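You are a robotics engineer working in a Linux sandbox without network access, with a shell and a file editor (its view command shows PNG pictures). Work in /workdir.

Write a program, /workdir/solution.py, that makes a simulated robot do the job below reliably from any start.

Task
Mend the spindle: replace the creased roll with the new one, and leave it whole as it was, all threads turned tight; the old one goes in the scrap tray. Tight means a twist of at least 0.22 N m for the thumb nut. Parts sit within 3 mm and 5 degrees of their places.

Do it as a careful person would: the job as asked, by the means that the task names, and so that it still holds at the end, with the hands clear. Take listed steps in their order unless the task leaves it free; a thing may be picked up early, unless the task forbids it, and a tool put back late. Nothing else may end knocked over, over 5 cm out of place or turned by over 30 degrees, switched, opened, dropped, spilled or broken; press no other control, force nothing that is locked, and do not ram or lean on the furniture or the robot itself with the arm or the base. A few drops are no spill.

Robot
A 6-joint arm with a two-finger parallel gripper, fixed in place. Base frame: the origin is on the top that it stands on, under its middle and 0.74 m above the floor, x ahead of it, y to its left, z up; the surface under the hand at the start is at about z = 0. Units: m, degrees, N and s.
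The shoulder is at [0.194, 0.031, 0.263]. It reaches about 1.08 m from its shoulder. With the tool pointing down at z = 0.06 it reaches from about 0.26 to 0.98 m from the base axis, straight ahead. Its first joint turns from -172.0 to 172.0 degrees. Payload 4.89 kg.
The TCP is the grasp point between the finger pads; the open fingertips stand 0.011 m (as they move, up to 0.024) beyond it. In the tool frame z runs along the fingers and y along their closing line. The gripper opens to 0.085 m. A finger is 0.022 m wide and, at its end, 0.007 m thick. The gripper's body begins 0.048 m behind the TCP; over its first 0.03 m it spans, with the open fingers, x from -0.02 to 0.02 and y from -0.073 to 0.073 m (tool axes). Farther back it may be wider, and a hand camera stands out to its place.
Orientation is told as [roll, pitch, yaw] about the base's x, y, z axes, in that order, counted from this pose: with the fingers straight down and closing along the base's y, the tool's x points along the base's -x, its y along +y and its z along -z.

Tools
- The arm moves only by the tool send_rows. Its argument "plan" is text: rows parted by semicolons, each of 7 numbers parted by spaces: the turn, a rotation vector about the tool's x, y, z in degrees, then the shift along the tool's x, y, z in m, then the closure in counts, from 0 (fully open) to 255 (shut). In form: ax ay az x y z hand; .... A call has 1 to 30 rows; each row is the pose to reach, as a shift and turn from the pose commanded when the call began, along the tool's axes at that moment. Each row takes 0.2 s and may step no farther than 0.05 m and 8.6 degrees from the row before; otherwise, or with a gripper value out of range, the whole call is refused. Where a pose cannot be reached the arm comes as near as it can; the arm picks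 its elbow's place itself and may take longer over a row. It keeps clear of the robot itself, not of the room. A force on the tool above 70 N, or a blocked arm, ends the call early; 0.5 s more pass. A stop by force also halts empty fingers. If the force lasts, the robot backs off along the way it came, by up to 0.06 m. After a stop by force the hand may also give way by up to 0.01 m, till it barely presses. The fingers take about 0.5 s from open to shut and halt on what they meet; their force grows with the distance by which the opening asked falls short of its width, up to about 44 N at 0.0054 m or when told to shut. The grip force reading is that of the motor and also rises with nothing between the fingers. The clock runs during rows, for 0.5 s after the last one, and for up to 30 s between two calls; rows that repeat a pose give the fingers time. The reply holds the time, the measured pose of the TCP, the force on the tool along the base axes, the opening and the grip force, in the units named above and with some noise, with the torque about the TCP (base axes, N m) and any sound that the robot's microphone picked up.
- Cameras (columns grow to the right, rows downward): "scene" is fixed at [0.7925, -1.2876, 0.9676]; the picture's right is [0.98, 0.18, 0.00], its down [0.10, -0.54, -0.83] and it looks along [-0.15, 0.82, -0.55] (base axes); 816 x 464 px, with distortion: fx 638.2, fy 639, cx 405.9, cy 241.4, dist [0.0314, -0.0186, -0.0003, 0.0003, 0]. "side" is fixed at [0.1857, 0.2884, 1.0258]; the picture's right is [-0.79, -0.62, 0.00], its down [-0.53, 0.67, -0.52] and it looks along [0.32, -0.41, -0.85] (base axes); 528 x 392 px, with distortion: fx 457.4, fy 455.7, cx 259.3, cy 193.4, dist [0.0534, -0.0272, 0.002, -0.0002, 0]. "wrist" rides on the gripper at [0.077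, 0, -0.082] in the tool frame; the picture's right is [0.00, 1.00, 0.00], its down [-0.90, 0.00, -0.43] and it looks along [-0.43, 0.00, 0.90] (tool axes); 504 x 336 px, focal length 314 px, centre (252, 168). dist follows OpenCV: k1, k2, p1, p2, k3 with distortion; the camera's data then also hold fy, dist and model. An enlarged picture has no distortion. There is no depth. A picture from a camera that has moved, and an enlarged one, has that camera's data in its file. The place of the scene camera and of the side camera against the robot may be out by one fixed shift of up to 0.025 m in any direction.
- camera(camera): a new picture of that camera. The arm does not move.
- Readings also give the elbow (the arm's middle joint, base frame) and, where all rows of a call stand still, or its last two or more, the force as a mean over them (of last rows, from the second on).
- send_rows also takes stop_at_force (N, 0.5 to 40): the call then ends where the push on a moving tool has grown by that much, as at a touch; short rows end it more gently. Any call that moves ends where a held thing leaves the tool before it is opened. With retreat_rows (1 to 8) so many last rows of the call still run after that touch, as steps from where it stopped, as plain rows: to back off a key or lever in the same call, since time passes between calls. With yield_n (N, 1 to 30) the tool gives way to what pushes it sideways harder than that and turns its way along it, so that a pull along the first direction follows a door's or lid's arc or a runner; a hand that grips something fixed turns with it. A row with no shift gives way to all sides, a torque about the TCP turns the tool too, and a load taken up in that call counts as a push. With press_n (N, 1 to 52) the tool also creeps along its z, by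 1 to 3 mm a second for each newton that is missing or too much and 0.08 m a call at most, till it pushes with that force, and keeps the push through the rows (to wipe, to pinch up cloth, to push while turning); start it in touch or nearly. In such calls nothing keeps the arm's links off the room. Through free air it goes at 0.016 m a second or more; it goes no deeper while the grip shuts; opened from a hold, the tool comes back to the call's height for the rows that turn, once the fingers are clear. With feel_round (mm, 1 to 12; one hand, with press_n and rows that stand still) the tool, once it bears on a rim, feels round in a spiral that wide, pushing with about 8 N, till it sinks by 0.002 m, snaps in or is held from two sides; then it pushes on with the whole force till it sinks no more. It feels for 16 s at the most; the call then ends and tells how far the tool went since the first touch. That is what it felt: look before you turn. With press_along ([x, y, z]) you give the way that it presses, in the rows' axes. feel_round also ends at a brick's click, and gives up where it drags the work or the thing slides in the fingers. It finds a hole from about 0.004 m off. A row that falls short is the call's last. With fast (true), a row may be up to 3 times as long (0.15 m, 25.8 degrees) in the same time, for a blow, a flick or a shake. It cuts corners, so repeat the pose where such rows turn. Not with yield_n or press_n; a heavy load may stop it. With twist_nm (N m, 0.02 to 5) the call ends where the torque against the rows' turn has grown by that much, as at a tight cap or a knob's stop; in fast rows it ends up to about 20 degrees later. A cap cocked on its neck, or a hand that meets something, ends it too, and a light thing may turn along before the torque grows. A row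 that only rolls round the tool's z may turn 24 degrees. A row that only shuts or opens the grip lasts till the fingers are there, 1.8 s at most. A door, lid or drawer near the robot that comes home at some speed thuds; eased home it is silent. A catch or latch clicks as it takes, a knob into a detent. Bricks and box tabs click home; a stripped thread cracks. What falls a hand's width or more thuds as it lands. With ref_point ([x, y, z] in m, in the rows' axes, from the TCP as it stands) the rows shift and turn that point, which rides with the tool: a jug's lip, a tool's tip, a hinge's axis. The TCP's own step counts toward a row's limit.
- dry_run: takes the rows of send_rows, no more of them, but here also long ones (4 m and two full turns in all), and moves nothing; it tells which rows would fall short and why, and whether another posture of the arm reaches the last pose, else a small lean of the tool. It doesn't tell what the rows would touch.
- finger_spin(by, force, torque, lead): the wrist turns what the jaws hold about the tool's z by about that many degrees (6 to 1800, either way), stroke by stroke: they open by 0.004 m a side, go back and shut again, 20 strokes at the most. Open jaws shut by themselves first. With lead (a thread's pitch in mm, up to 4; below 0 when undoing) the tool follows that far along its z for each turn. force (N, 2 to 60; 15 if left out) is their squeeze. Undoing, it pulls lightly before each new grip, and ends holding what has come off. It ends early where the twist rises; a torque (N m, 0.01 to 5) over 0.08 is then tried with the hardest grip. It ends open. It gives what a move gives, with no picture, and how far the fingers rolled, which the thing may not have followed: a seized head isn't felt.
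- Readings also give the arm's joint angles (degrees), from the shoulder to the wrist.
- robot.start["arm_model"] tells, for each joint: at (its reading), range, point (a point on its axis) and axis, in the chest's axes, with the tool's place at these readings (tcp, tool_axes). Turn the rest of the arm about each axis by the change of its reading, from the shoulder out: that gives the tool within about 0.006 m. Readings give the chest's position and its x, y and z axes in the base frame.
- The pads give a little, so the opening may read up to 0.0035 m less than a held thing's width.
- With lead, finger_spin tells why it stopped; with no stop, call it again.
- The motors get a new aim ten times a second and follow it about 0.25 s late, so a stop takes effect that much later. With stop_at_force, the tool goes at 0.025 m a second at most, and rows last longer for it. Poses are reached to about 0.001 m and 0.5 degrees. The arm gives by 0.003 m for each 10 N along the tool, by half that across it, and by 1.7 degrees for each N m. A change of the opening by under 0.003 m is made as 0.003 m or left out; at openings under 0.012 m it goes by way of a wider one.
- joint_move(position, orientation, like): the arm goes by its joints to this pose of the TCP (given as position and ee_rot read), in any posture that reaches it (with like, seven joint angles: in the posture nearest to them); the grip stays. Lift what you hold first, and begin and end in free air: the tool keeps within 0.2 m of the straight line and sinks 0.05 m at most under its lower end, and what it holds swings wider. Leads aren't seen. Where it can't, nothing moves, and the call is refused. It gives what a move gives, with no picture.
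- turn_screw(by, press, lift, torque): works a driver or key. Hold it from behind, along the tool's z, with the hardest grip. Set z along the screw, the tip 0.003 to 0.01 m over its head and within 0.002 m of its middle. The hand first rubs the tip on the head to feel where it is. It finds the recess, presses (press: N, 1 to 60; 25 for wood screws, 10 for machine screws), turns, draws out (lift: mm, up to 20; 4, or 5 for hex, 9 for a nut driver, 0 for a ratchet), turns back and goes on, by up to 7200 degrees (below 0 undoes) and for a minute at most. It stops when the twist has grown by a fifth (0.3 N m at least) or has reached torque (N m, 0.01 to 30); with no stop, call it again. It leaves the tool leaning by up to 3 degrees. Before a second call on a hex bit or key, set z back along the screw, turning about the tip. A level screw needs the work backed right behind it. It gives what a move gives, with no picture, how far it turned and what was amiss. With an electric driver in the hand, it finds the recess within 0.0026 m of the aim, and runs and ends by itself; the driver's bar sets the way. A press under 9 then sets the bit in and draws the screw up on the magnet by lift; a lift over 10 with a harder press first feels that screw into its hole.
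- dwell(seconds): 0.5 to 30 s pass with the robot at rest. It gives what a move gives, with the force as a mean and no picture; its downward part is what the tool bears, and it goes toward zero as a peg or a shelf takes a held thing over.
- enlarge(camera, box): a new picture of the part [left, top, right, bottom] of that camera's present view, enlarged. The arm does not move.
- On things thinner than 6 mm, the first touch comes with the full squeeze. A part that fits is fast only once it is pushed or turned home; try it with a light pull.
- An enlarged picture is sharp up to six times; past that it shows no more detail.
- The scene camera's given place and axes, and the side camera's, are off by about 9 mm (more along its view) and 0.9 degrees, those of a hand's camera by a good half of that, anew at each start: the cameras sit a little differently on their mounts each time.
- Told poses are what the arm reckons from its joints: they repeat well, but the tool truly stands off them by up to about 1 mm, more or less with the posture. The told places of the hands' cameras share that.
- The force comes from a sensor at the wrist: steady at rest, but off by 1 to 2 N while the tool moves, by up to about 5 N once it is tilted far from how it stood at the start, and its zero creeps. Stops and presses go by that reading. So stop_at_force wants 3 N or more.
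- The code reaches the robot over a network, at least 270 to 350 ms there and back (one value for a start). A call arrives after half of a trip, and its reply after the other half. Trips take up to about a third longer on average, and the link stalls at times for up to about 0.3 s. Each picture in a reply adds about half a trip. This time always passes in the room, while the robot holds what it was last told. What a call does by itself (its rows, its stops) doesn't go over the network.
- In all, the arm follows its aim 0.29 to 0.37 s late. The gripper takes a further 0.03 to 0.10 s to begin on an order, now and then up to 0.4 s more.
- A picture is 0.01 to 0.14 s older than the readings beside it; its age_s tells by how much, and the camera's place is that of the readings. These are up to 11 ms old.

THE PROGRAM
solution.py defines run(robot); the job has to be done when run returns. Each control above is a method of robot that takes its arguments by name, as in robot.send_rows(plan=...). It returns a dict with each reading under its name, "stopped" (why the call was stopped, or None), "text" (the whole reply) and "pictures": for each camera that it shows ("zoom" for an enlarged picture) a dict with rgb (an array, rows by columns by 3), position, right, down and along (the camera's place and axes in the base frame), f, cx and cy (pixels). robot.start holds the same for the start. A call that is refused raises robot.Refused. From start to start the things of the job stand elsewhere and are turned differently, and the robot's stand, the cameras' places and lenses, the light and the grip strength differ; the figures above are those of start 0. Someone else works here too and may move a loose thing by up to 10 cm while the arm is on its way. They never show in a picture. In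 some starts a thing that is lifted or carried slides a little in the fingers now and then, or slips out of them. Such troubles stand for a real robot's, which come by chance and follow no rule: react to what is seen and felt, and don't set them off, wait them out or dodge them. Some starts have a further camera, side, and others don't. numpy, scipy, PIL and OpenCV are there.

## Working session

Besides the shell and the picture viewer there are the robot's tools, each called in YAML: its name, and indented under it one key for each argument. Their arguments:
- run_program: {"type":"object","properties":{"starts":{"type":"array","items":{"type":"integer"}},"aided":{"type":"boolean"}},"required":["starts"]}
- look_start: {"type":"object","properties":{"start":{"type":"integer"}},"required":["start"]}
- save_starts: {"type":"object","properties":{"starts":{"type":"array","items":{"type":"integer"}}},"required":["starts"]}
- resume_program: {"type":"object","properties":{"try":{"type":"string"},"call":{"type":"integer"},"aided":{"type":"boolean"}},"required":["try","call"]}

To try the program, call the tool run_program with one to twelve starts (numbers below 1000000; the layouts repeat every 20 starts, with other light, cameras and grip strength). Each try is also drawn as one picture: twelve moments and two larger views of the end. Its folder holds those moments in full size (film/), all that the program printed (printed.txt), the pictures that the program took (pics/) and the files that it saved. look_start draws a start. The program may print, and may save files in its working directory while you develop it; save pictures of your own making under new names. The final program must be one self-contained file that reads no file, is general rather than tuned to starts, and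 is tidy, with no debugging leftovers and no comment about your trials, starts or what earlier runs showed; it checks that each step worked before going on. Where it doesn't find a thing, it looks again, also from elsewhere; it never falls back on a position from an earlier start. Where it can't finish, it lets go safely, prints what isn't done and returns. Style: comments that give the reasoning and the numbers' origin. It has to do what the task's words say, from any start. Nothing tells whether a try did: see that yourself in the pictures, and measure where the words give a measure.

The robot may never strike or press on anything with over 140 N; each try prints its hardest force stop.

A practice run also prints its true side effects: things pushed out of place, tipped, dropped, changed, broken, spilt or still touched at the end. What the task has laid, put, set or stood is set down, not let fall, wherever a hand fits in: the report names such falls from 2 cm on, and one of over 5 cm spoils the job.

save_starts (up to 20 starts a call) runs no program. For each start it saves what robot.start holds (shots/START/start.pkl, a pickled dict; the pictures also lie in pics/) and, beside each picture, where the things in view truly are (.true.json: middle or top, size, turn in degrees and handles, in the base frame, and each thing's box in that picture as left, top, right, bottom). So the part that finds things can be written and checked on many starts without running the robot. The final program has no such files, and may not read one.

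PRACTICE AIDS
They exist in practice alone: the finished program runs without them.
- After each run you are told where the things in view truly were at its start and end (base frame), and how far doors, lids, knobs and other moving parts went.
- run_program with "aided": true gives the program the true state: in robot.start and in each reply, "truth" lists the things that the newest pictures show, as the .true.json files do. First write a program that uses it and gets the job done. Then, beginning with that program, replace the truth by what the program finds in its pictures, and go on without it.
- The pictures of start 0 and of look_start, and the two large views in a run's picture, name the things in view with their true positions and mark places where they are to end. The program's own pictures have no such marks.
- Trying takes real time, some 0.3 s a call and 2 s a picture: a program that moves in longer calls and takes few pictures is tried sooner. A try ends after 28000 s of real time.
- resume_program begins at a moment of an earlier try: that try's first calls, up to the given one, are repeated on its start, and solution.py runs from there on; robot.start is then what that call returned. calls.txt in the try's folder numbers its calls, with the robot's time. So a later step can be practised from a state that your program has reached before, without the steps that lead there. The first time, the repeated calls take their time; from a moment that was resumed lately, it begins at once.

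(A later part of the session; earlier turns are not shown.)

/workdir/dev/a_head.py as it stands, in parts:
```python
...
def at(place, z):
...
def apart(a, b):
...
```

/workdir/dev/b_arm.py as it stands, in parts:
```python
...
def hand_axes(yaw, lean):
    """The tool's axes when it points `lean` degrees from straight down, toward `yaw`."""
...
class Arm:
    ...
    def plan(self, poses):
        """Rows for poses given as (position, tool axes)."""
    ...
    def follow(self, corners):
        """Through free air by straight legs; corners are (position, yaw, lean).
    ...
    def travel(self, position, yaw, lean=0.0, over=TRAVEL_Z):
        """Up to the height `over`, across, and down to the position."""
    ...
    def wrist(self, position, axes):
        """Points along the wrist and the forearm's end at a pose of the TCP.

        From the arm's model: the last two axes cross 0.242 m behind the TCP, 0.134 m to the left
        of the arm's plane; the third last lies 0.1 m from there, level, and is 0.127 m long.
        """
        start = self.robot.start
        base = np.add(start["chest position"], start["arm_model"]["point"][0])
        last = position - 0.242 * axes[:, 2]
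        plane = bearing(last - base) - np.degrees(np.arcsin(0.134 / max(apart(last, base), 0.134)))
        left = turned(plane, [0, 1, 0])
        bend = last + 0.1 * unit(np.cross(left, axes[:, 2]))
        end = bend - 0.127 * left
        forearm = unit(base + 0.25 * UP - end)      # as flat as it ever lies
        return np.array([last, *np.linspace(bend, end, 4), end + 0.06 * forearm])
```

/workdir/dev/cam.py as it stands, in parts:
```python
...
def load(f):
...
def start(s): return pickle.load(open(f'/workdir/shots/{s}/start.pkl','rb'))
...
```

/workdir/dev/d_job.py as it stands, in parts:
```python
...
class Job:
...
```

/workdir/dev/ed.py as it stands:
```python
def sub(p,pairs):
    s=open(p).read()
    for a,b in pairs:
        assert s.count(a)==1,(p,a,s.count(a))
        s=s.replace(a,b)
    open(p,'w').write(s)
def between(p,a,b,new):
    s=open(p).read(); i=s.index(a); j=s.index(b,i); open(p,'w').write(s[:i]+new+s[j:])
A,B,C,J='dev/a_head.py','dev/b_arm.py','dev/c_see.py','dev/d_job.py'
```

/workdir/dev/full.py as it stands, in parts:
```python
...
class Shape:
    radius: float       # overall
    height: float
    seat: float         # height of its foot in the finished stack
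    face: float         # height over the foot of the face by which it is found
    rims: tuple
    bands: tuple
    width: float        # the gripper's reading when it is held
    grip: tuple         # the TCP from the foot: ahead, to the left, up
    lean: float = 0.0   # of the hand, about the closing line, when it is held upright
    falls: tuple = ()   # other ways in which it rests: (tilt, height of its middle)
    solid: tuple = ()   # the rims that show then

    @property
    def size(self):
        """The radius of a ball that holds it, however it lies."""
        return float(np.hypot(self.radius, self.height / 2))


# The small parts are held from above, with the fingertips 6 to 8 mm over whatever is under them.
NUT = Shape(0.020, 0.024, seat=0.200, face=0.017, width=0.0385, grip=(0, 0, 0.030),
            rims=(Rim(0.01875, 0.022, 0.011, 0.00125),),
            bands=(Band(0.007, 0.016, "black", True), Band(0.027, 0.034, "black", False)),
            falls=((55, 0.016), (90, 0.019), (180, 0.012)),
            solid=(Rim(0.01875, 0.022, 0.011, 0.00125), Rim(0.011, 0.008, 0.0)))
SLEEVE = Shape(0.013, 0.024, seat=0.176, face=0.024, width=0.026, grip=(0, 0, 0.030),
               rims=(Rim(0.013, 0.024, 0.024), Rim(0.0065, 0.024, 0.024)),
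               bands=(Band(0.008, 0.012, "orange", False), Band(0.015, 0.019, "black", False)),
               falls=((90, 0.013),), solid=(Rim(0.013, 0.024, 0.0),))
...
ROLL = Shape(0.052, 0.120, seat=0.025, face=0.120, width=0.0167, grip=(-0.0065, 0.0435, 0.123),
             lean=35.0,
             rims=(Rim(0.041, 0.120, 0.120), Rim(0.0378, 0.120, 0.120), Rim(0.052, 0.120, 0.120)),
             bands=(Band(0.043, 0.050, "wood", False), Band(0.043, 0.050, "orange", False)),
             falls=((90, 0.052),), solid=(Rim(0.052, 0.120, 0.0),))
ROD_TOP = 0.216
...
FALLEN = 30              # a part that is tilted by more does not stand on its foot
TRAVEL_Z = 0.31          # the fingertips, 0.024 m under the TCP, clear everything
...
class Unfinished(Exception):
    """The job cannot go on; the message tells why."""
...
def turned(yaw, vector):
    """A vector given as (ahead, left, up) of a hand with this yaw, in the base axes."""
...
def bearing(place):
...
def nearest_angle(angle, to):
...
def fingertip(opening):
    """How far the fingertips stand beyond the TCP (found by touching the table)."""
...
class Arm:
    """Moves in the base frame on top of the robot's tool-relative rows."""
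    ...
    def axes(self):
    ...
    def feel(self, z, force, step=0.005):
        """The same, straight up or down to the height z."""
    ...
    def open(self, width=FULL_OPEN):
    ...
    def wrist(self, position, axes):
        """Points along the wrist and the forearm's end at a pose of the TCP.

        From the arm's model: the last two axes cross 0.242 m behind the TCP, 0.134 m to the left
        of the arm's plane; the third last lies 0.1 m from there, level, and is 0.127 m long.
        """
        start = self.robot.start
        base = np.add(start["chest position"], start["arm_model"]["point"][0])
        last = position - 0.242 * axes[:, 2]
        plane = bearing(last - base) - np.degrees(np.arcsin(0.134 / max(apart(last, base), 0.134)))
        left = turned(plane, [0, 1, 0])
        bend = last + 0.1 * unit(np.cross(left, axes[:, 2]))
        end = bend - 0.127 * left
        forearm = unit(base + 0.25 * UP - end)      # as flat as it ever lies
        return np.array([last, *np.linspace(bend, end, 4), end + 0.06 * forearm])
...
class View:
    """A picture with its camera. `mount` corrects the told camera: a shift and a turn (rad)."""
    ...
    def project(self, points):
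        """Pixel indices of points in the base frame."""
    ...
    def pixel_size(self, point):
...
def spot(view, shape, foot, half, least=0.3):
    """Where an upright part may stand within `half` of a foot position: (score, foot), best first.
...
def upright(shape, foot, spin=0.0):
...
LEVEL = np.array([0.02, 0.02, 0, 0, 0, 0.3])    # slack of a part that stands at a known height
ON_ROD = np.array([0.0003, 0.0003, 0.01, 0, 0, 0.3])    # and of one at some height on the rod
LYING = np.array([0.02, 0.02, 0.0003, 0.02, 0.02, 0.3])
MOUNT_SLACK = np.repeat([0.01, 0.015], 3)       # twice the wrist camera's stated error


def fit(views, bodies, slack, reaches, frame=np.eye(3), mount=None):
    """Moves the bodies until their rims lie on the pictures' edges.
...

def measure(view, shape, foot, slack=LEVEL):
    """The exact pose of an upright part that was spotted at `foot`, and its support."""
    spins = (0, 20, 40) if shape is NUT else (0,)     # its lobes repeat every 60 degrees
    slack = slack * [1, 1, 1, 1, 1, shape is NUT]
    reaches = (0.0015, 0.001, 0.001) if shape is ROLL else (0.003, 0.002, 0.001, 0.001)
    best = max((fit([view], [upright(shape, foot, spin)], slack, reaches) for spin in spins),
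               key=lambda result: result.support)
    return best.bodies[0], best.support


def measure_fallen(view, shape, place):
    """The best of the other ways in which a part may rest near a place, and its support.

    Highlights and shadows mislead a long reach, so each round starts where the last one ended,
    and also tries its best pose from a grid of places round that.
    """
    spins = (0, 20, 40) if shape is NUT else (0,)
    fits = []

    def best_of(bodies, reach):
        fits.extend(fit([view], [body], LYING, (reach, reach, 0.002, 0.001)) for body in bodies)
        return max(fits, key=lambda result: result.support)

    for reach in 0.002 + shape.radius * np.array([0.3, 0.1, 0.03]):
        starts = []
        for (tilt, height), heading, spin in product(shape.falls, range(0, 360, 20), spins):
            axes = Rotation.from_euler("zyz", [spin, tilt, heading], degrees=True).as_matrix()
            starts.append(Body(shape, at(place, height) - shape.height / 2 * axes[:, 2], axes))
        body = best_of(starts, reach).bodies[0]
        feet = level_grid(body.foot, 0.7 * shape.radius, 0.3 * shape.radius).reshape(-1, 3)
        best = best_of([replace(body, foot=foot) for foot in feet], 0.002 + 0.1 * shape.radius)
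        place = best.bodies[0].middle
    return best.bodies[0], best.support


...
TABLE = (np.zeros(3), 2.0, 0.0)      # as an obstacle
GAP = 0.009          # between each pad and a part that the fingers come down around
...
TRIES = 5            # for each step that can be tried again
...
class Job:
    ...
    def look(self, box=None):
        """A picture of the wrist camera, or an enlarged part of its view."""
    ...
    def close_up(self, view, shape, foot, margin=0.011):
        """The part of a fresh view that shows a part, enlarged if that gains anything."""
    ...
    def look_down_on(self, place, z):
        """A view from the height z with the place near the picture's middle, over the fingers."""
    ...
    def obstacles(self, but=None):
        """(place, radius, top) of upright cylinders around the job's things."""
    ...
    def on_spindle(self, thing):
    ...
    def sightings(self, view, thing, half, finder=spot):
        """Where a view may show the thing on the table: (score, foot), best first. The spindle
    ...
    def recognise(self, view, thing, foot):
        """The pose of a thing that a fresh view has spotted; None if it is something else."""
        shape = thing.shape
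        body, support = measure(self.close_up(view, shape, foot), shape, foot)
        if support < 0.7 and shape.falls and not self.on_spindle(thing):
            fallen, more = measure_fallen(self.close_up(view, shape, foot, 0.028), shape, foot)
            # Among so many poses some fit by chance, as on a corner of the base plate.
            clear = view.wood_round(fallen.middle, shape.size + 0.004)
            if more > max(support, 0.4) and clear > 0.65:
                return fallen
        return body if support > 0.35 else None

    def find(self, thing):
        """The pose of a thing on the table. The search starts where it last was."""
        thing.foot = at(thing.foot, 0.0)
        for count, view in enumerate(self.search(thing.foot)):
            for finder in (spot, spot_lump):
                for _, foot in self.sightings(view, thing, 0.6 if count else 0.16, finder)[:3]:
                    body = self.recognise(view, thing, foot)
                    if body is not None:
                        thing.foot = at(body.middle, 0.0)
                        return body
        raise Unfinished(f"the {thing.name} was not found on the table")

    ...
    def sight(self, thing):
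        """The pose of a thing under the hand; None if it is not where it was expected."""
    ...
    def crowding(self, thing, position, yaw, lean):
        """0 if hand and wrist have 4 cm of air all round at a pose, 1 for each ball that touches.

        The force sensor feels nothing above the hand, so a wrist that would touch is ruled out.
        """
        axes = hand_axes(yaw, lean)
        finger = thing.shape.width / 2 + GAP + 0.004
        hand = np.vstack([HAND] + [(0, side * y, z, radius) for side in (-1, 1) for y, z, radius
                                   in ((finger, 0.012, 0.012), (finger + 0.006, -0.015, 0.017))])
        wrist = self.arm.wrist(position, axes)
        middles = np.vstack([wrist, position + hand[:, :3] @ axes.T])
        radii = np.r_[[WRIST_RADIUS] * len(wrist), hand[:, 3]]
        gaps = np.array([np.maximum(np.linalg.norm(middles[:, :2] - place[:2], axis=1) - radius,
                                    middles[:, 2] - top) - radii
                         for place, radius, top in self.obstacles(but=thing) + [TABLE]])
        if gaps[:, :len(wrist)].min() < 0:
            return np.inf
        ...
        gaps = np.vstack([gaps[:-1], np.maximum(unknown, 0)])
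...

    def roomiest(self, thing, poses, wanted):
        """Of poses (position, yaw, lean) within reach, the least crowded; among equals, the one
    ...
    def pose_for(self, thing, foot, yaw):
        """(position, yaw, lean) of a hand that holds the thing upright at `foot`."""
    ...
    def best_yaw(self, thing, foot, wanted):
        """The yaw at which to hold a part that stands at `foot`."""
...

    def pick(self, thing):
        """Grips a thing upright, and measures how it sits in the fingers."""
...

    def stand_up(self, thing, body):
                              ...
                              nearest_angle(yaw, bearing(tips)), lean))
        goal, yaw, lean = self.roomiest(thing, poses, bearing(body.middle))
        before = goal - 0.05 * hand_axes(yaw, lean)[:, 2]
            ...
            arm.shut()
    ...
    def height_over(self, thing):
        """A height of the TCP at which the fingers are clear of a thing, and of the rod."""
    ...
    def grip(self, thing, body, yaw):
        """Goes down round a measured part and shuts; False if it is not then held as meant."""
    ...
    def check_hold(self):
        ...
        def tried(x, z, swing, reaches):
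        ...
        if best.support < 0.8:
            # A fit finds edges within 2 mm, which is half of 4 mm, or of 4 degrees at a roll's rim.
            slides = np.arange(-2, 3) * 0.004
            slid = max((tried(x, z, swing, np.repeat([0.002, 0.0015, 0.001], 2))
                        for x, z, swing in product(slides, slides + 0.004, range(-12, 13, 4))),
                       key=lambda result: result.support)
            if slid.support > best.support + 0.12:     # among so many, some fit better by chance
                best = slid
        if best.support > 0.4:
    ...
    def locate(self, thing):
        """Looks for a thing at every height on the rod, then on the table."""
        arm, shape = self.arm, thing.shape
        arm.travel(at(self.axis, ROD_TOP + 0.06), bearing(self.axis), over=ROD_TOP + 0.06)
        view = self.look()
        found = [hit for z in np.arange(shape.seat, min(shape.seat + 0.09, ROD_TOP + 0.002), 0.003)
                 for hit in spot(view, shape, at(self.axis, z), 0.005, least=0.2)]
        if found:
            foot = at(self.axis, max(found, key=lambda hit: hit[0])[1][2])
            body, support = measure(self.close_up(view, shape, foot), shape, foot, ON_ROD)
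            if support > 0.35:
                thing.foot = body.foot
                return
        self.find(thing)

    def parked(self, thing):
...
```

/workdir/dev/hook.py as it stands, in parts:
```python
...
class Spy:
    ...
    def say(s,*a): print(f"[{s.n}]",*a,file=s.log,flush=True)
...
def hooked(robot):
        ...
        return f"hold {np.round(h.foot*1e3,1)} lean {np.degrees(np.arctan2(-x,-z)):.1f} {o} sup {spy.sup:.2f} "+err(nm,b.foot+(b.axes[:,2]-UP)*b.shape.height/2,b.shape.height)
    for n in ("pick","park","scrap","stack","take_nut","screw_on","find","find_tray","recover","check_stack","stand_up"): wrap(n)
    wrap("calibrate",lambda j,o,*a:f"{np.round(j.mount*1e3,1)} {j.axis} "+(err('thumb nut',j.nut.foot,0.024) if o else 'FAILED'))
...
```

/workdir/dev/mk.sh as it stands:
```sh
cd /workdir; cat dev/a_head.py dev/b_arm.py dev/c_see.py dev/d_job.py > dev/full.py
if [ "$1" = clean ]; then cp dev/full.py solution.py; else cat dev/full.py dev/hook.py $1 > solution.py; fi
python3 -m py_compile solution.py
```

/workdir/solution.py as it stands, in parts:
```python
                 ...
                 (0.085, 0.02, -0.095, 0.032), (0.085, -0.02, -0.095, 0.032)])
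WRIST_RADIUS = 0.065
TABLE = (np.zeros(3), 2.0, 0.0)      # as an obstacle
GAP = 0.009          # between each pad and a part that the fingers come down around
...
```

View /workdir/m.png

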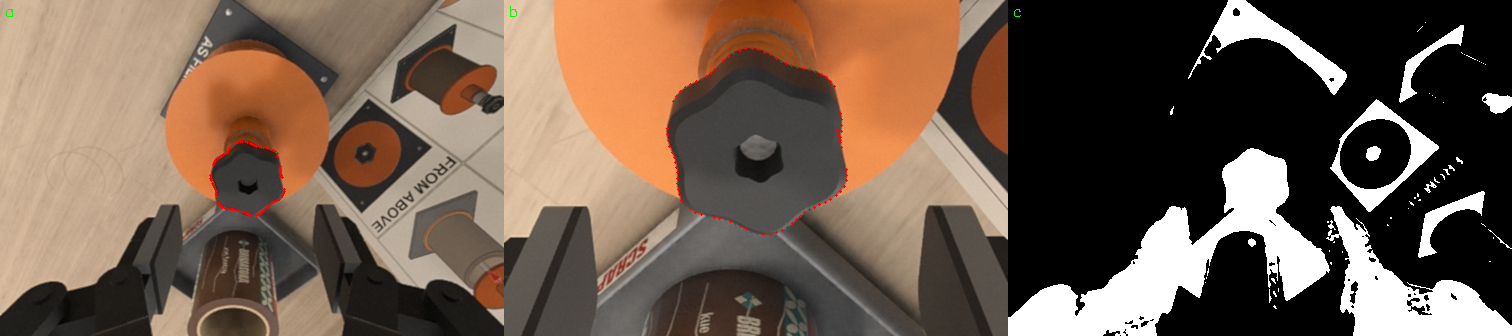

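```bash
cd /workdir; python3 - <<'EOF'
import re,glob,numpy as np,collections
T=collections.defaultdict(list); F=collections.defaultdict(list)
for f in sorted(glob.glob('runs/03[2-5]_*/log.txt')):
    for l in open(f):
        m=re.match(r'\[\d+\] recognise (.*) at \[(.*?)\] sup \[(.*?)\] (NONE|tilt (\d+) head \S+ err \[(.*?)\])',l)
        if not m: continue
        sup=eval('['+m.group(3)+']'); z=float(m.group(2).split()[2]); key=(m.group(1).split()[-1],'rod' if z>0.01 else 'table')
        if m.group(4)=='NONE' or m.group(5)!='0': F[key].append(sup[0])
        else:
            e=np.array(m.group(6).split(),float); (T if np.abs(e).max()<2.5 else F)[key].append(sup[0])
for k in sorted(T): print(k,len(T[k]),'true low',sorted(T[k])[:5],'false high',sorted(F[k])[-4:])
EOF
cat > dev/t16.py <<'EOF'
import sys; sys.path.insert(0,'dev')
from picof import *
import pickle
st=pickle.load(open(sorted(glob.glob('shots/*/start.pkl'))[0],'rb'))
class R: start=st
arm=Arm(R); pts=arm.wrist(arm.position,arm.axes); ims=[]
for name in ('scene','side'):
    if name not in st['pictures']: continue
    v=View(st['pictures'][name]); im=cv2.resize(v.rgb.astype(np.uint8)[...,::-1].copy(),None,fx=3,fy=3,interpolation=cv2.INTER_CUBIC)
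    for p in pts:
        c=(v.project(p)+0.5)*3
        for r,col in ((0.045,(0,255,0)),(0.065,(0,0,255))): cv2.circle(im,tuple(int(x) for x in c),int(3*r/v.pixel_size(p)),col,1)
    c=((v.project(pts[1:5].mean(0))+0.5)*3).astype(int); im=cv2.copyMakeBorder(im,400,400,400,400,0)[c[1]:c[1]+800,c[0]:c[0]+800]; cv2.imwrite(f'/tmp/w_{name}.png',im)
EOF
python3 dev/t16.py; python3 dev/mont.py 2 700 /tmp/w_s*.png
```

```text
('flange', 'rod') 26 true low [0.61, 0.62, 0.64, 0.7, 0.7] false high []
('flange', 'table') 86 true low [0.67, 0.68, 0.77, 0.77, 0.77] false high []
('nut', 'rod') 26 true low [0.86, 0.86, 0.92, 0.93, 0.96] false high []
('nut', 'table') 76 true low [0.62, 0.64, 0.67, 0.7, 0.71] false high [0.26, 0.27, 0.48, 0.49]
('roll', 'rod') 26 true low [0.85, 0.87, 0.88, 0.88, 0.89] false high [0.24]
('roll', 'table') 56 true low [0.62, 0.79, 0.85, 0.86, 0.86] false high []
('sleeve', 'rod') 26 true low [0.44, 0.47, 0.47, 0.48, 0.49] false high []
('sleeve', 'table') 81 true low [0.92, 0.93, 0.94, 0.94, 0.95] false high [0.09, 0.19, 0.19, 0.2]Traceback (most recent call last):
  File "/workdir/dev/t16.py", line 13, in <module>
    c=((v.project(pts[1:5].mean(0))+0.5)*3).astype(int); im=cv2.copyMakeBorder(im,400,400,400,400,0)[c[1]:c[1]+800,c[0]:c[0]+800]; cv2.imwrite(f'/tmp/w_{name}.png',im)
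                                                                                                                                   ~~~~~~~~~~~^^^^^^^^^^^^^^^^^^^^^^^^^
cv2.error: OpenCV(4.12.0) /io/opencv/modules/imgcodecs/src/loadsave.cpp:1146: error: (-215:Assertion failed) !_img.empty() in function 'imwrite'
```

View /workdir/m.png

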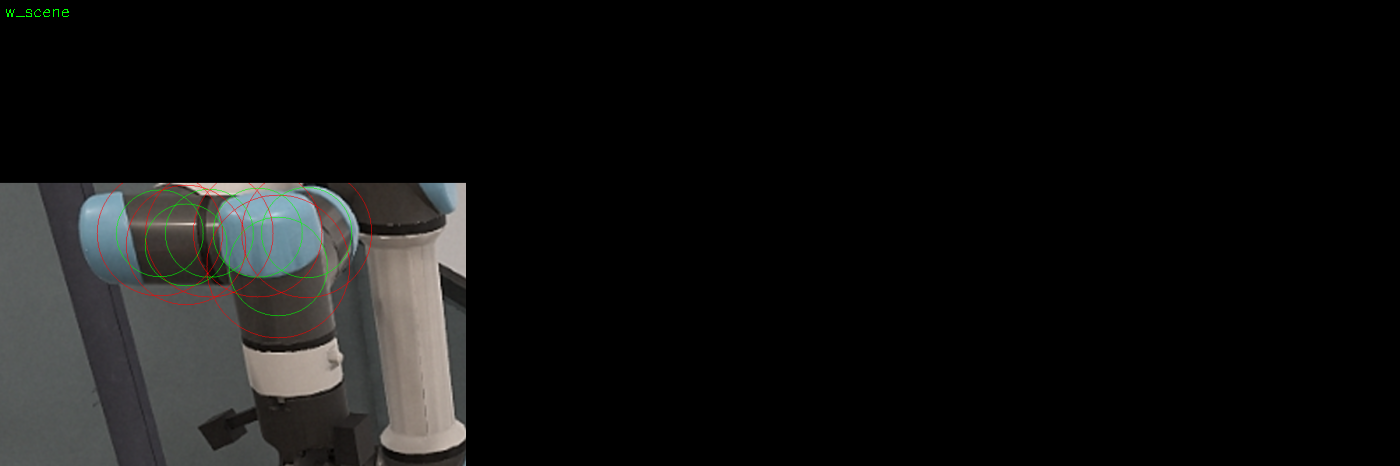

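```bash
cd /workdir; python3 - <<'EOF'
import sys; sys.path.insert(0,'dev')
from ed import *
sub(B,[('''        of the arm's plane; the third last lies 0.1 m from there, level, and is 0.127 m long.
''','''        of the arm's plane; the third last lies 0.1 m from there, level, and is 0.127 m long. Its
        housing stands out by 0.035 m more.
'''),
('''        return np.array([last, *np.linspace(bend, end, 4), end + 0.06 * forearm])''',
'''        return np.array([*np.linspace(last, bend, 3), *np.linspace(bend, end - 0.035 * left, 6),
                         end + 0.04 * forearm, end + 0.08 * forearm])''')])
sub(J,[('WRIST_RADIUS = 0.065\n','WRIST_RADIUS = 0.052   # the joints\' housings measure 0.047 in pictures\n')])
EOF
cat > dev/x4.py <<'EOF'
def run(robot):
    arm=Arm(robot); axis=np.array([0.523,-0.113,0])
    for k in (4,6):
        p=np.array([0.611,-0.243,0.038])
        for _ in range(20): p[:2]+=(axis-arm.wrist(p,hand_axes(-20,0))[k])[:2]
        print(k,np.round(p,3))
        yaw=-25
        arm.open(0.044)
        arm.travel(at(p,0.31),yaw)
        for z in (0.07,0.05,0.044,0.040,0.036,0.033):
            r=robot.send_rows(plan=arm.plan([(arm.position+(at(p,z)-arm.position)*(i+1)/12,arm.axes) for i in range(12)]),stop_at_force=4); arm.state=r
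            print(z,r["position"],r["ft_force"],r["stopped"],"leant" in r["text"])
            if r["stopped"] or "leant" in r["text"]: break
        arm.follow([(at(p,0.31),yaw,0)])
EOF
cat dev/a_head.py dev/b_arm.py dev/x4.py > solution.py; python3 - <<'EOF'
import sys,pickle,glob; sys.path.insert(0,'dev')
exec(open('solution.py').read())
class R: start=pickle.load(open(sorted(glob.glob('shots/*/start.pkl'))[0],'rb'))
arm=Arm(R); axis=np.array([0.523,-0.113,0])
print([round(apart(q,axis),3) for q in arm.wrist(np.array([0.611,-0.243,0.03]),hand_axes(-20,0))])
for k in (4,6):
    p=np.array([0.611,-0.243,0.038])
    for _ in range(20): p[:2]+=(axis-arm.wrist(p,hand_axes(-20,0))[k])[:2]
    print(k,p,apart(p,axis),apart(p,(0.704,-0.155)))
EOF
```

```text
[0.157, 0.111, 0.071, 0.071, 0.097, 0.126, 0.157, 0.188, 0.219, 0.18, 0.181]
4 [ 0.62707491 -0.12777069  0.038     ] 0.10511783863835861 0.08160211287925158
6 [ 0.64830463 -0.05179061  0.038     ] 0.13945551261961636 0.11727810273236788
```

```bash
cd /workdir; sed -i 's/for k in (4,6)/for k in (6,)/; s/yaw=-25/yaw=-100/' dev/x4.py; cat dev/a_head.py dev/b_arm.py dev/x4.py > solution.py
```

```text
(no output)
```

run_program:
  starts: [78]
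  aided: true

```text
start 78: the program crashed; ended at 26 s after 6 calls; force stops 0; side effects: none; picture: runs/036_start78/film.png
truly, at the start (base frame, m): lower flange middle [0.523, -0.113, 0.041], turned -45.0 degrees; new roll middle [0.704, -0.155, 0.06], turned 129.0 degrees; upper flange middle [0.523, -0.113, 0.153], turned -45.0 degrees; brake sleeve middle [0.523, -0.113, 0.188], turned -45.0 degrees; thumb nut middle [0.523, -0.113, 0.212], turned -45.0 degrees; creased roll middle [0.523, -0.113, 0.085], turned -45.0 degrees; film scrap top [0.865, -0.29, 0.004], turned -55.0 degrees; film spindle leaflet middle [0.479, 0.245, 0.133], turned -42.0 degrees
truly, at the end (base frame, m): lower flange middle [0.523, -0.113, 0.041], turned -45.0 degrees; new roll middle [0.704, -0.155, 0.06], turned 129.0 degrees; upper flange middle [0.523, -0.113, 0.153], turned -45.0 degrees; brake sleeve middle [0.523, -0.113, 0.188], turned -45.0 degrees; thumb nut middle [0.523, -0.113, 0.212], turned -45.0 degrees; creased roll middle [0.523, -0.113, 0.085], turned -45.0 degrees; film scrap top [0.865, -0.29, 0.004], turned -55.0 degrees; film spindle leaflet middle [0.479, 0.245, 0.133], turned -42.0 degrees; scrap tray middle [0.865, -0.29, 0.018], turned -55.0 degrees
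6 [ 0.648 -0.052  0.038]
0.07 [0.6484, -0.0519, 0.0699] [-0.2, -0.3, 0.5] None False
0.05 [0.6482, -0.052, 0.0495] [0.2, 0.0, 0.5] None False
0.044 [0.6503, -0.0525, 0.0485] [-0.2, -0.3, 0.3] None True
Traceback (most recent call last):
  File "solution.py", line 299, in run
    arm.follow([(at(p,0.31),yaw,0)])
    ~~~~~~~~~~^^^^^^^^^^^^^^^^^^^^^^
  File "solution.py", line 219, in follow
    if self.send([(row[:3], tool_axes(row[3:])) for row in rows[first:first + 30]]):
       ~~~~~~~~~^^^^^^^^^^^^^^^^^^^^^^^^^^^^^^^^^^^^^^^^^^^^^^^^^^^^^^^^^^^^^^^^^^^
  File "solution.py", line 198, in send
    return self.note(self.robot.send_rows(plan=self.plan(poses), **options))
           ~~~~~~~~~^^^^^^^^^^^^^^^^^^^^^^^^^^^^^^^^^^^^^^^^^^^^^^^^^^^^^^^^
  File "solution.py", line 180, in note
    raise Unfinished("the arm has met something")
<run_path>.Unfinished: the arm has met something
```

```bash
cd /workdir; grep -E 'recognise thumb.*sup \[0\.(4|5|6)' runs/03[2-5]_*/log.txt | cut -c1-190; grep -h -E 'recognise .* tilt [1-9][0-9]+ head' runs/0[23]*/log.txt | cut -c1-150
```

```text
runs/033_start62/log.txt:[203] recognise thumb nut at [ 0.33  -0.437  0.   ] sup [0.49, 0.45] tilt 0 head 0 err [-4.3  5.8  0. ] tilt 0 yaw -44.0
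runs/033_start64/log.txt:[233] recognise thumb nut at [ 0.445 -0.412  0.   ] sup [0.48, 0.37] tilt 0 head 0 err [-4.6  6.   0. ] tilt 0 yaw -41.0
runs/034_start74/log.txt:[210] recognise thumb nut at [ 0.474 -0.475  0.   ] sup [0.64, 0.35] tilt 0 head 0 err [-0.1 -1.5  0. ] tilt 0 yaw -42.0
runs/035_start77/log.txt:[217] recognise thumb nut at [ 0.344 -0.455  0.   ] sup [0.62, 0.38] tilt 0 head 0 err [0.9 0.4 0. ] tilt 0 yaw -45.0
runs/035_start82/log.txt:[218] recognise thumb nut at [ 0.334 -0.446  0.   ] sup [0.67, 0.34] tilt 0 head 0 err [ 1.1 -0.7  0. ] tilt 0 yaw -44.0
[16] recognise brake sleeve at [ 0.402 -0.264  0.   ] sup [0.31, 0.53] tilt 88 head 43 
[16] recognise brake sleeve at [ 0.402 -0.264  0.   ] sup [0.29, 0.92] tilt 90 head 132 
[74] recognise thumb nut at [ 0.493 -0.377  0.   ] sup [0.34, 0.78] tilt 180 head -172 
[98] recognise thumb nut at [ 0.302 -0.227  0.   ] sup [0.2, 0.53] tilt 95 head -125 err [ 0.3 -0.5 -0.6] tilt 90 yaw 143.0
[93] recognise new roll at [ 0.889 -0.175  0.   ] sup [0.05, 0.51] tilt 90 head -9 err [3.011e+02 2.503e+02 2.000e-01] tilt 90 yaw -83.0
[16] recognise new roll at [ 0.61 -0.43  0.  ] sup [0.13, 0.54] tilt 89 head 6 err [ 1.8  1.  -1.7] tilt 90 yaw -83.0
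[220] recognise thumb nut at [0.301 0.432 0.   ] sup [0.11, 0.53] tilt 90 head 44 err [-131.9  -44.7    7. ] tilt 0 yaw 47.0
[73] recognise brake sleeve at [ 0.644 -0.15   0.   ] sup [0.09, 0.5] tilt 90 head 135 err [ 1.564e+02  1.353e+02 -1.000e-01] tilt 90 yaw -82.0
[189] recognise brake sleeve at [ 0.489 -0.274  0.   ] sup [0.19, 0.55] tilt 93 head 11 err [-0.2  6.5  0.6] tilt 90 yaw -82.0
[286] recognise thumb nut at [0.686 0.026 0.   ] sup [0.11, 0.56] tilt 92 head 127 err [ 193.6  122.9 -192.7] tilt 0 yaw -95.0
[294] recognise thumb nut at [ 0.633 -0.025  0.   ] sup [0.11, 0.42] tilt 86 head -68 err [ 144.1   66.9 -193.3] tilt 0 yaw -95.0
[73] recognise brake sleeve at [0.336 0.499 0.   ] sup [0.2, 0.83] tilt 90 head 4 err [-0.4  0.1 -0. ] tilt 90 yaw 94.0
[197] recognise brake sleeve at [0.343 0.5   0.   ] sup [0.19, 0.92] tilt 90 head -176 err [-0.5  0.1 -0.2] tilt 90 yaw 94.0
```

```bash
cd /workdir; python3 - <<'EOF'
import sys; sys.path.insert(0,'dev')
from ed import *
sub(B,[('''        of the arm's plane; the third last lies 0.1 m from there, level, and is 0.127 m long. Its
        housing stands out by 0.035 m more.
''','''        of the arm's plane; the third last lies 0.1 m from there, level, and is 0.14 m long.
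'''),
('''        end = bend - 0.127 * left
''','''        end = bend - 0.14 * left
'''),
('''        return np.array([*np.linspace(last, bend, 3), *np.linspace(bend, end - 0.035 * left, 6),
                         end + 0.04 * forearm, end + 0.08 * forearm])''',
'''        return np.vstack([np.linspace(a, b, 5, endpoint=False)
                          for a, b in ((last, bend), (bend, end), (end, end + 0.08 * forearm))])''')])
sub(A,[('''    lean: float = 0.0   # of''','''    least: float = 0.45  # share of its rims that a true fit finds; chance stays 0.15 below
    lean: float = 0.0   # of'''),
('''face=0.017, width=0.0385, grip=(0, 0, 0.030),''','''face=0.017, width=0.0385, grip=(0, 0, 0.030), least=0.55,'''),
('''face=0.024, width=0.026, grip=(0, 0, 0.030),''','''face=0.024, width=0.026, grip=(0, 0, 0.030), least=0.35,''')])
between(A,'    radius: float       # overall','    @property\n    def size','''    radius: float         # overall
    height: float
    seat: float           # height of its foot in the finished stack
    face: float           # height over the foot of the face by which it is found
    rims: tuple
    bands: tuple
    width: float          # the gripper's reading when it is held
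    grip: tuple           # the TCP from the foot: ahead, to the left, up
    least: float = 0.45   # a true fit finds at least this share of its rims, a chance fit less
    lean: float = 0.0     # of the hand, about the closing line, when it is held upright
    falls: tuple = ()     # other ways in which it rests: (tilt, height of its middle)
    solid: tuple = ()     # the rims that show when it rests so

''')
between(C,'def measure(view','def measure_fallen','''def measure(view, shape, foot, slack=LEVEL):
    """The exact pose of an upright part that was spotted at `foot`, and its support.

    Dark things behind the nut shift its spot by several mm, so a poor fit is begun anew from a
    grid of places, along the axes that `slack` leaves free.
    """
    spins = (0, 20, 40) if shape is NUT else (0,)     # its lobes repeat every 60 degrees
    slack = slack * [1, 1, 1, 1, 1, shape is NUT]
    reaches = (0.0015, 0.001, 0.001) if shape is ROLL else (0.003, 0.002, 0.001, 0.001)

    def best_of(feet):
        return max((fit([view], [upright(shape, start, spin)], slack, reaches)
                    for start, spin in product(feet, spins)), key=lambda result: result.support)
    best = best_of([foot])
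    if best.support < 0.8:
        shifts = product(*(SHIFTS if free else [0] for free in slack[:3] > SHIFTS[-1]))
        other = best_of([foot + shift for shift in shifts])
        if other.support > best.support + CHANCE:
            best = other
    return best.bodies[0], best.support


''')
sub(C,[('''MOUNT_SLACK = np.repeat([0.01, 0.015], 3)       # twice the wrist camera's stated error
''','''MOUNT_SLACK = np.repeat([0.01, 0.015], 3)       # twice the wrist camera's stated error
SHIFTS = np.arange(-2, 3) * 0.004    # places to begin a fit from; each finds edges within 2 mm
CHANCE = 0.12                        # the best of many fits gains up to 0.07 of support by chance
''')])
sub(J,[('WRIST_RADIUS = 0.052   # the joints\' housings measure 0.047 in pictures\n',"WRIST_RADIUS = 0.07  # its housing touches what is 0.067 m under its axis\n"),
('''            # A fit finds edges within 2 mm, which is half of 4 mm, or of 4 degrees at a roll's rim.
            slides = np.arange(-2, 3) * 0.004
            slid = max((tried(x, z, swing, np.repeat([0.002, 0.0015, 0.001], 2))
                        for x, z, swing in product(slides, slides + 0.004, range(-12, 13, 4))),
                       key=lambda result: result.support)
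            if slid.support > best.support + 0.12:     # among so many, some fit better by chance
''','''            # It slides out rather than in, and 4 degrees of swing are 4 mm at a roll's rim.
            slid = max((tried(x, z, swing, np.repeat([0.002, 0.0015, 0.001], 2))
                        for x, z, swing in product(SHIFTS, SHIFTS + 0.004, range(-12, 13, 4))),
                       key=lambda result: result.support)
            if slid.support > best.support + CHANCE:
'''),
('''            if more > max(support, 0.4) and clear > 0.65:
                return fallen
        return body if support > 0.35 else None
''','''            if more > max(support, 0.45) and clear > 0.65:
                return fallen
        return body if support > shape.least else None

    def confirm(self, thing, body):
        """A fallen part's pose from a second place; None if it is not there. Prints on the
        leaflet resemble such parts, but they are over the table, so they seem to move."""
        place = at(body.middle, 0.0)
        view = self.look_down_on(place + turned(bearing(place), [0, 0.05, 0]), TRAVEL_Z)
        again = self.recognise(view, thing, place)
        return again if again is not None and apart(again.middle, place) < 0.008 else None
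'''),
('''            for finder in (spot, spot_lump):
                for _, foot in self.sightings(view, thing, 0.6 if count else 0.16, finder)[:3]:
                    body = self.recognise(view, thing, foot)
                    if body is not None:
                        thing.foot = at(body.middle, 0.0)
                        return body
''','''            feet = (foot for finder in (spot, spot_lump) for _, foot
                    in self.sightings(view, thing, 0.6 if count else 0.16, finder)[:3])
            body = next(filter(None, (self.recognise(view, thing, foot) for foot in feet)), None)
            if body is not None and body.tilt > FALLEN:
                body = self.confirm(thing, body)
            if body is not None:
                thing.foot = at(body.middle, 0.0)
                return body
'''),
('''        gaps = np.array([np.maximum(np.linalg.norm(middles[:, :2] - place[:2], axis=1) - radius,
                                    middles[:, 2] - top) - radii
                         for place, radius, top in self.obstacles(but=thing) + [TABLE]])
''','''        gaps = []
        for place, radius, top in self.obstacles(but=thing) + [TABLE]:
            beside = np.linalg.norm(middles[:, :2] - place[:2], axis=1) - radius
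            gaps.append(np.hypot(*np.maximum([beside, middles[:, 2] - top], 0)) - radii)
        gaps = np.array(gaps)
'''),
('''        arm.travel(at(self.axis, ROD_TOP + 0.06), bearing(self.axis), over=ROD_TOP + 0.06)
        view = self.look()
        found = [hit for z in np.arange(shape.seat, min(shape.seat + 0.09, ROD_TOP + 0.002), 0.003)
                 for hit in spot(view, shape, at(self.axis, z), 0.005, least=0.2)]
        if found:
            foot = at(self.axis, max(found, key=lambda hit: hit[0])[1][2])
            body, support = measure(self.close_up(view, shape, foot), shape, foot, ON_ROD)
            if support > 0.35:
                thing.foot = body.foot
                return
        self.find(thing)
''','''        heights = np.arange(shape.seat, min(shape.seat + 0.09, ROD_TOP + 0.002), 0.003)
        for turn in (0, 80, -80):       # each side has another background
            arm.travel(at(self.axis, ROD_TOP + 0.06), bearing(self.axis) + turn, over=0.0)
            view = self.look()
            found = [hit for z in heights
                     for hit in spot(view, shape, at(self.axis, z), 0.005, least=0.2)]
            if found:
                foot = at(self.axis, max(found, key=lambda hit: hit[0])[1][2])
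                body, support = measure(self.close_up(view, shape, foot), shape, foot, ON_ROD)
                if support > shape.least:
                    thing.foot = body.foot
                    return
        self.find(thing)
'''),
])
sub(J,[('bearing(self.axis) + turn, over=0.0)','bearing(self.axis) + turn, over=above)'),
('''            arm.travel(at(self.axis, ROD_TOP + 0.06), bearing(self.axis) + turn, over=above)''','''            arm.travel(at(self.axis, above), bearing(self.axis) + turn, over=above)'''),
('''        arm, shape = self.arm, thing.shape
        heights''','''        arm, shape, above = self.arm, thing.shape, ROD_TOP + 0.06
        heights''')])
between(J,'    def pick(self, thing):','        goal, yaw, lean = self.roomiest(thing, poses, bearing(body.middle))','''    def cramped(self, thing):
        """Whether the wrist over an upright hand would meet the rod, whatever the yaw."""
        pose = self.pose_for(thing, thing.foot, bearing(thing.foot))
        return thing.shape is not ROLL and np.isinf(self.crowding(thing, *pose))

    def pick(self, thing):
        """Grips a thing upright, and measures how it sits in the fingers."""
        shape, arm = thing.shape, self.arm
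        for _ in range(TRIES):
            if not self.on_spindle(thing):
                body = self.find(thing)
                if body.tilt > FALLEN or self.cramped(thing):
                    self.fetch(thing, body)
                    continue
            yaw = self.best_yaw(thing, thing.foot, bearing(self.axis) + thing.twist)
            arm.open(shape.width + 2 * GAP)
            arm.travel(at(thing.foot + turned(yaw, shape.grip), TRAVEL_Z), yaw, shape.lean)
            # The last look is from close by, so that little time passes before the grip.
            body = None if arm.feel(self.height_over(thing), 4) else self.sight(thing)
            if body is not None and body.tilt < FALLEN and self.grip(thing, body, yaw):
                return
            arm.feel(TRAVEL_Z, 10)
            if self.on_spindle(thing):
                self.locate(thing)
        raise Unfinished(f"the {thing.name} could not be gripped")

    def fetch(self, thing, body):
        """Takes a part with a leaning hand, and parks it where it can be gripped upright.

        A fallen part is turned toward upright on the way, by a quarter turn at most. The fingers
        close across its axis and the hand swings about their closing line, between leans of -60
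        and 30 degrees, at which its body and its camera just clear the table. For a part that
        stands in a cramped place, a lean of 20 degrees takes the wrist 0.08 m aside.
        """
        shape, arm = thing.shape, self.arm
        turn = min(body.tilt, 90.0) if body.tilt > FALLEN else 0.0
        # Sleeve and roll may stand on either end; what stands on an end may be taken any way.
        step = 30 if not FALLEN < body.tilt < 135 else 360 if shape is NUT else 180
        poses = []
        for top in bearing(body.axes[:, 2]) + np.arange(0, 360, step):
            for yaw, lean in ((top, -max(turn * 2 / 3, 20)), (top + 180, max(turn / 3, 20))):
                if shape is ROLL and lean > 0:      # a finger has to enter its core lengthwise
                    continue
                tips = (body.middle + turned(top, [max(0.002, shape.height / 2 - 0.017), 0, -0.005])
                        + turned(yaw, [0, shape.grip[1], 0]))
                tips[2] = max(tips[2], 0.003 + 0.011 * abs(np.sin(np.radians(lean))))
                poses.append((tips - fingertip(shape.width) * hand_axes(yaw, lean)[:, 2],
                              nearest_angle(yaw, bearing(tips)), lean))
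''')
s=open('dev/hook.py').read().replace('"stand_up"','"fetch","confirm"'); open('dev/hook.py','w').write(s)
EOF
sh dev/mk.sh; awk 'length>100{print FILENAME": "FNR": "length}' dev/full.py; python3 dev/t15.py; cat dev/x3.py
```

```text
[(0.8382144570350647, array([ 0.52633344, -0.11404448,  0.206     ])), (0.8394774794578552, array([ 0.52422763, -0.113     ,  0.209     ])), (0.8399736881256104, array([ 0.5216837 , -0.11249457,  0.212     ])), (0.834073007106781, array([ 0.5197, -0.1125,  0.215 ]))]
0.2 [ 0.5227 -0.1131  0.2007] 0.94
0.203 [ 0.5227 -0.1131  0.2008] 0.94
0.206 [ 0.5227 -0.1131  0.2008] 0.94
0.209 [ 0.5227 -0.1131  0.2008] 0.94
0.212 [ 0.5227 -0.1131  0.2008] 0.94
0.215 [ 0.5227 -0.1131  0.2008] 0.93

def job_from_truth(spy,axis,tray,tray_yaw,mount):
    j=Job(spy); spy.job=j; arm=j.arm
    j.axis=at(axis,0); j.tray=at(tray,0.004); j.tray_yaw=tray_yaw; j.mount=np.array(mount)/1e3
    arm.open(0.06)
    views=[]
    for reach,turn in ((0.36,-25),(0.62,-22),(0.66,8),(0.3,-45),(0.5,-45),(0.3,10)):
        yaw=bearing(j.axis)+turn; arm.travel(turned(yaw,[reach,0,0.42]),yaw); views.append(j.look())
    j.wood=wood_colour(views[0].picture)
    print(list(spy.truth))
    j.nut.foot=np.array([0.493,-0.394,0]); j.sleeve.foot=np.array([0.423,-0.284,0]); j.new.foot=np.array([0.668,-0.419,0])
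    j.flange.foot=at(j.axis,FLANGE.seat); j.old.foot=at(j.axis,ROLL.seat)
    j.map_table(views)
    return j,arm
def run(robot):
    guarded(hooked(robot),exp)
def exp(spy):
    Job.still_bare=lambda j,p: True
    j,arm=job_from_truth(spy,(0.5944,-0.1835),(0.947,-0.209),-9,[2.9,-6,6.2,8,2.5,0.5])
    t=j.new; t.foot=np.array([0.62,-0.42,0])
    j.pick(t); j.park(t); print(t.name,j.parked(t))
```

```bash
cd /workdir; cat > dev/x5.py <<'EOF'

# experiment: each small part is first put down behind the spindle, to try the leaning fetch
_cr,_pp=Job.cramped,Job.parking_place
_done=set(); _next=[]
def _cramped(j,t):
    if t.shape in (NUT,SLEEVE) and t.name not in _done:
        _done.add(t.name); _next.append(np.array([0.648,-0.052,0]) if t.shape is SLEEVE else np.array([0.632,-0.11,0])); return True
    c=_cr(j,t); j.robot.say("cramped",t.name,c); return c
def _place(j,t): return _next.pop() if _next else _pp(j,t)
Job.cramped,Job.parking_place=_cramped,_place
EOF
sh dev/mk.sh dev/x5.py
```

```text
(no output)
```

run_program:
  starts: [78]
  aided: true

```text
start 78: the program ran to its end; ended at 1040 s after 389 calls; force stops 0; side effects: none; picture: runs/037_start78/film.png
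truly, at the start (base frame, m): lower flange middle [0.523, -0.113, 0.041], turned -45.0 degrees; new roll middle [0.704, -0.155, 0.06], turned 129.0 degrees; upper flange middle [0.523, -0.113, 0.153], turned -45.0 degrees; brake sleeve middle [0.523, -0.113, 0.188], turned -45.0 degrees; thumb nut middle [0.523, -0.113, 0.212], turned -45.0 degrees; creased roll middle [0.523, -0.113, 0.085], turned -45.0 degrees; film scrap top [0.865, -0.29, 0.004], turned -55.0 degrees; film spindle leaflet middle [0.479, 0.245, 0.133], turned -42.0 degrees
truly, at the end (base frame, m): lower flange middle [0.523, -0.113, 0.041], turned -46.0 degrees; new roll middle [0.522, -0.114, 0.085], turned 138.0 degrees; upper flange middle [0.523, -0.114, 0.153], turned -45.0 degrees; brake sleeve middle [0.523, -0.113, 0.188], turned 2.0 degrees; thumb nut middle [0.473, -0.334, 0.012], turned -86.0 degrees; creased roll middle [0.866, -0.289, 0.064], turned -90.0 degrees; film scrap top [0.865, -0.29, 0.004], turned -55.0 degrees
Stopped: the thumb nut could not be gripped. Not done: screw the thumb nut tight.
```

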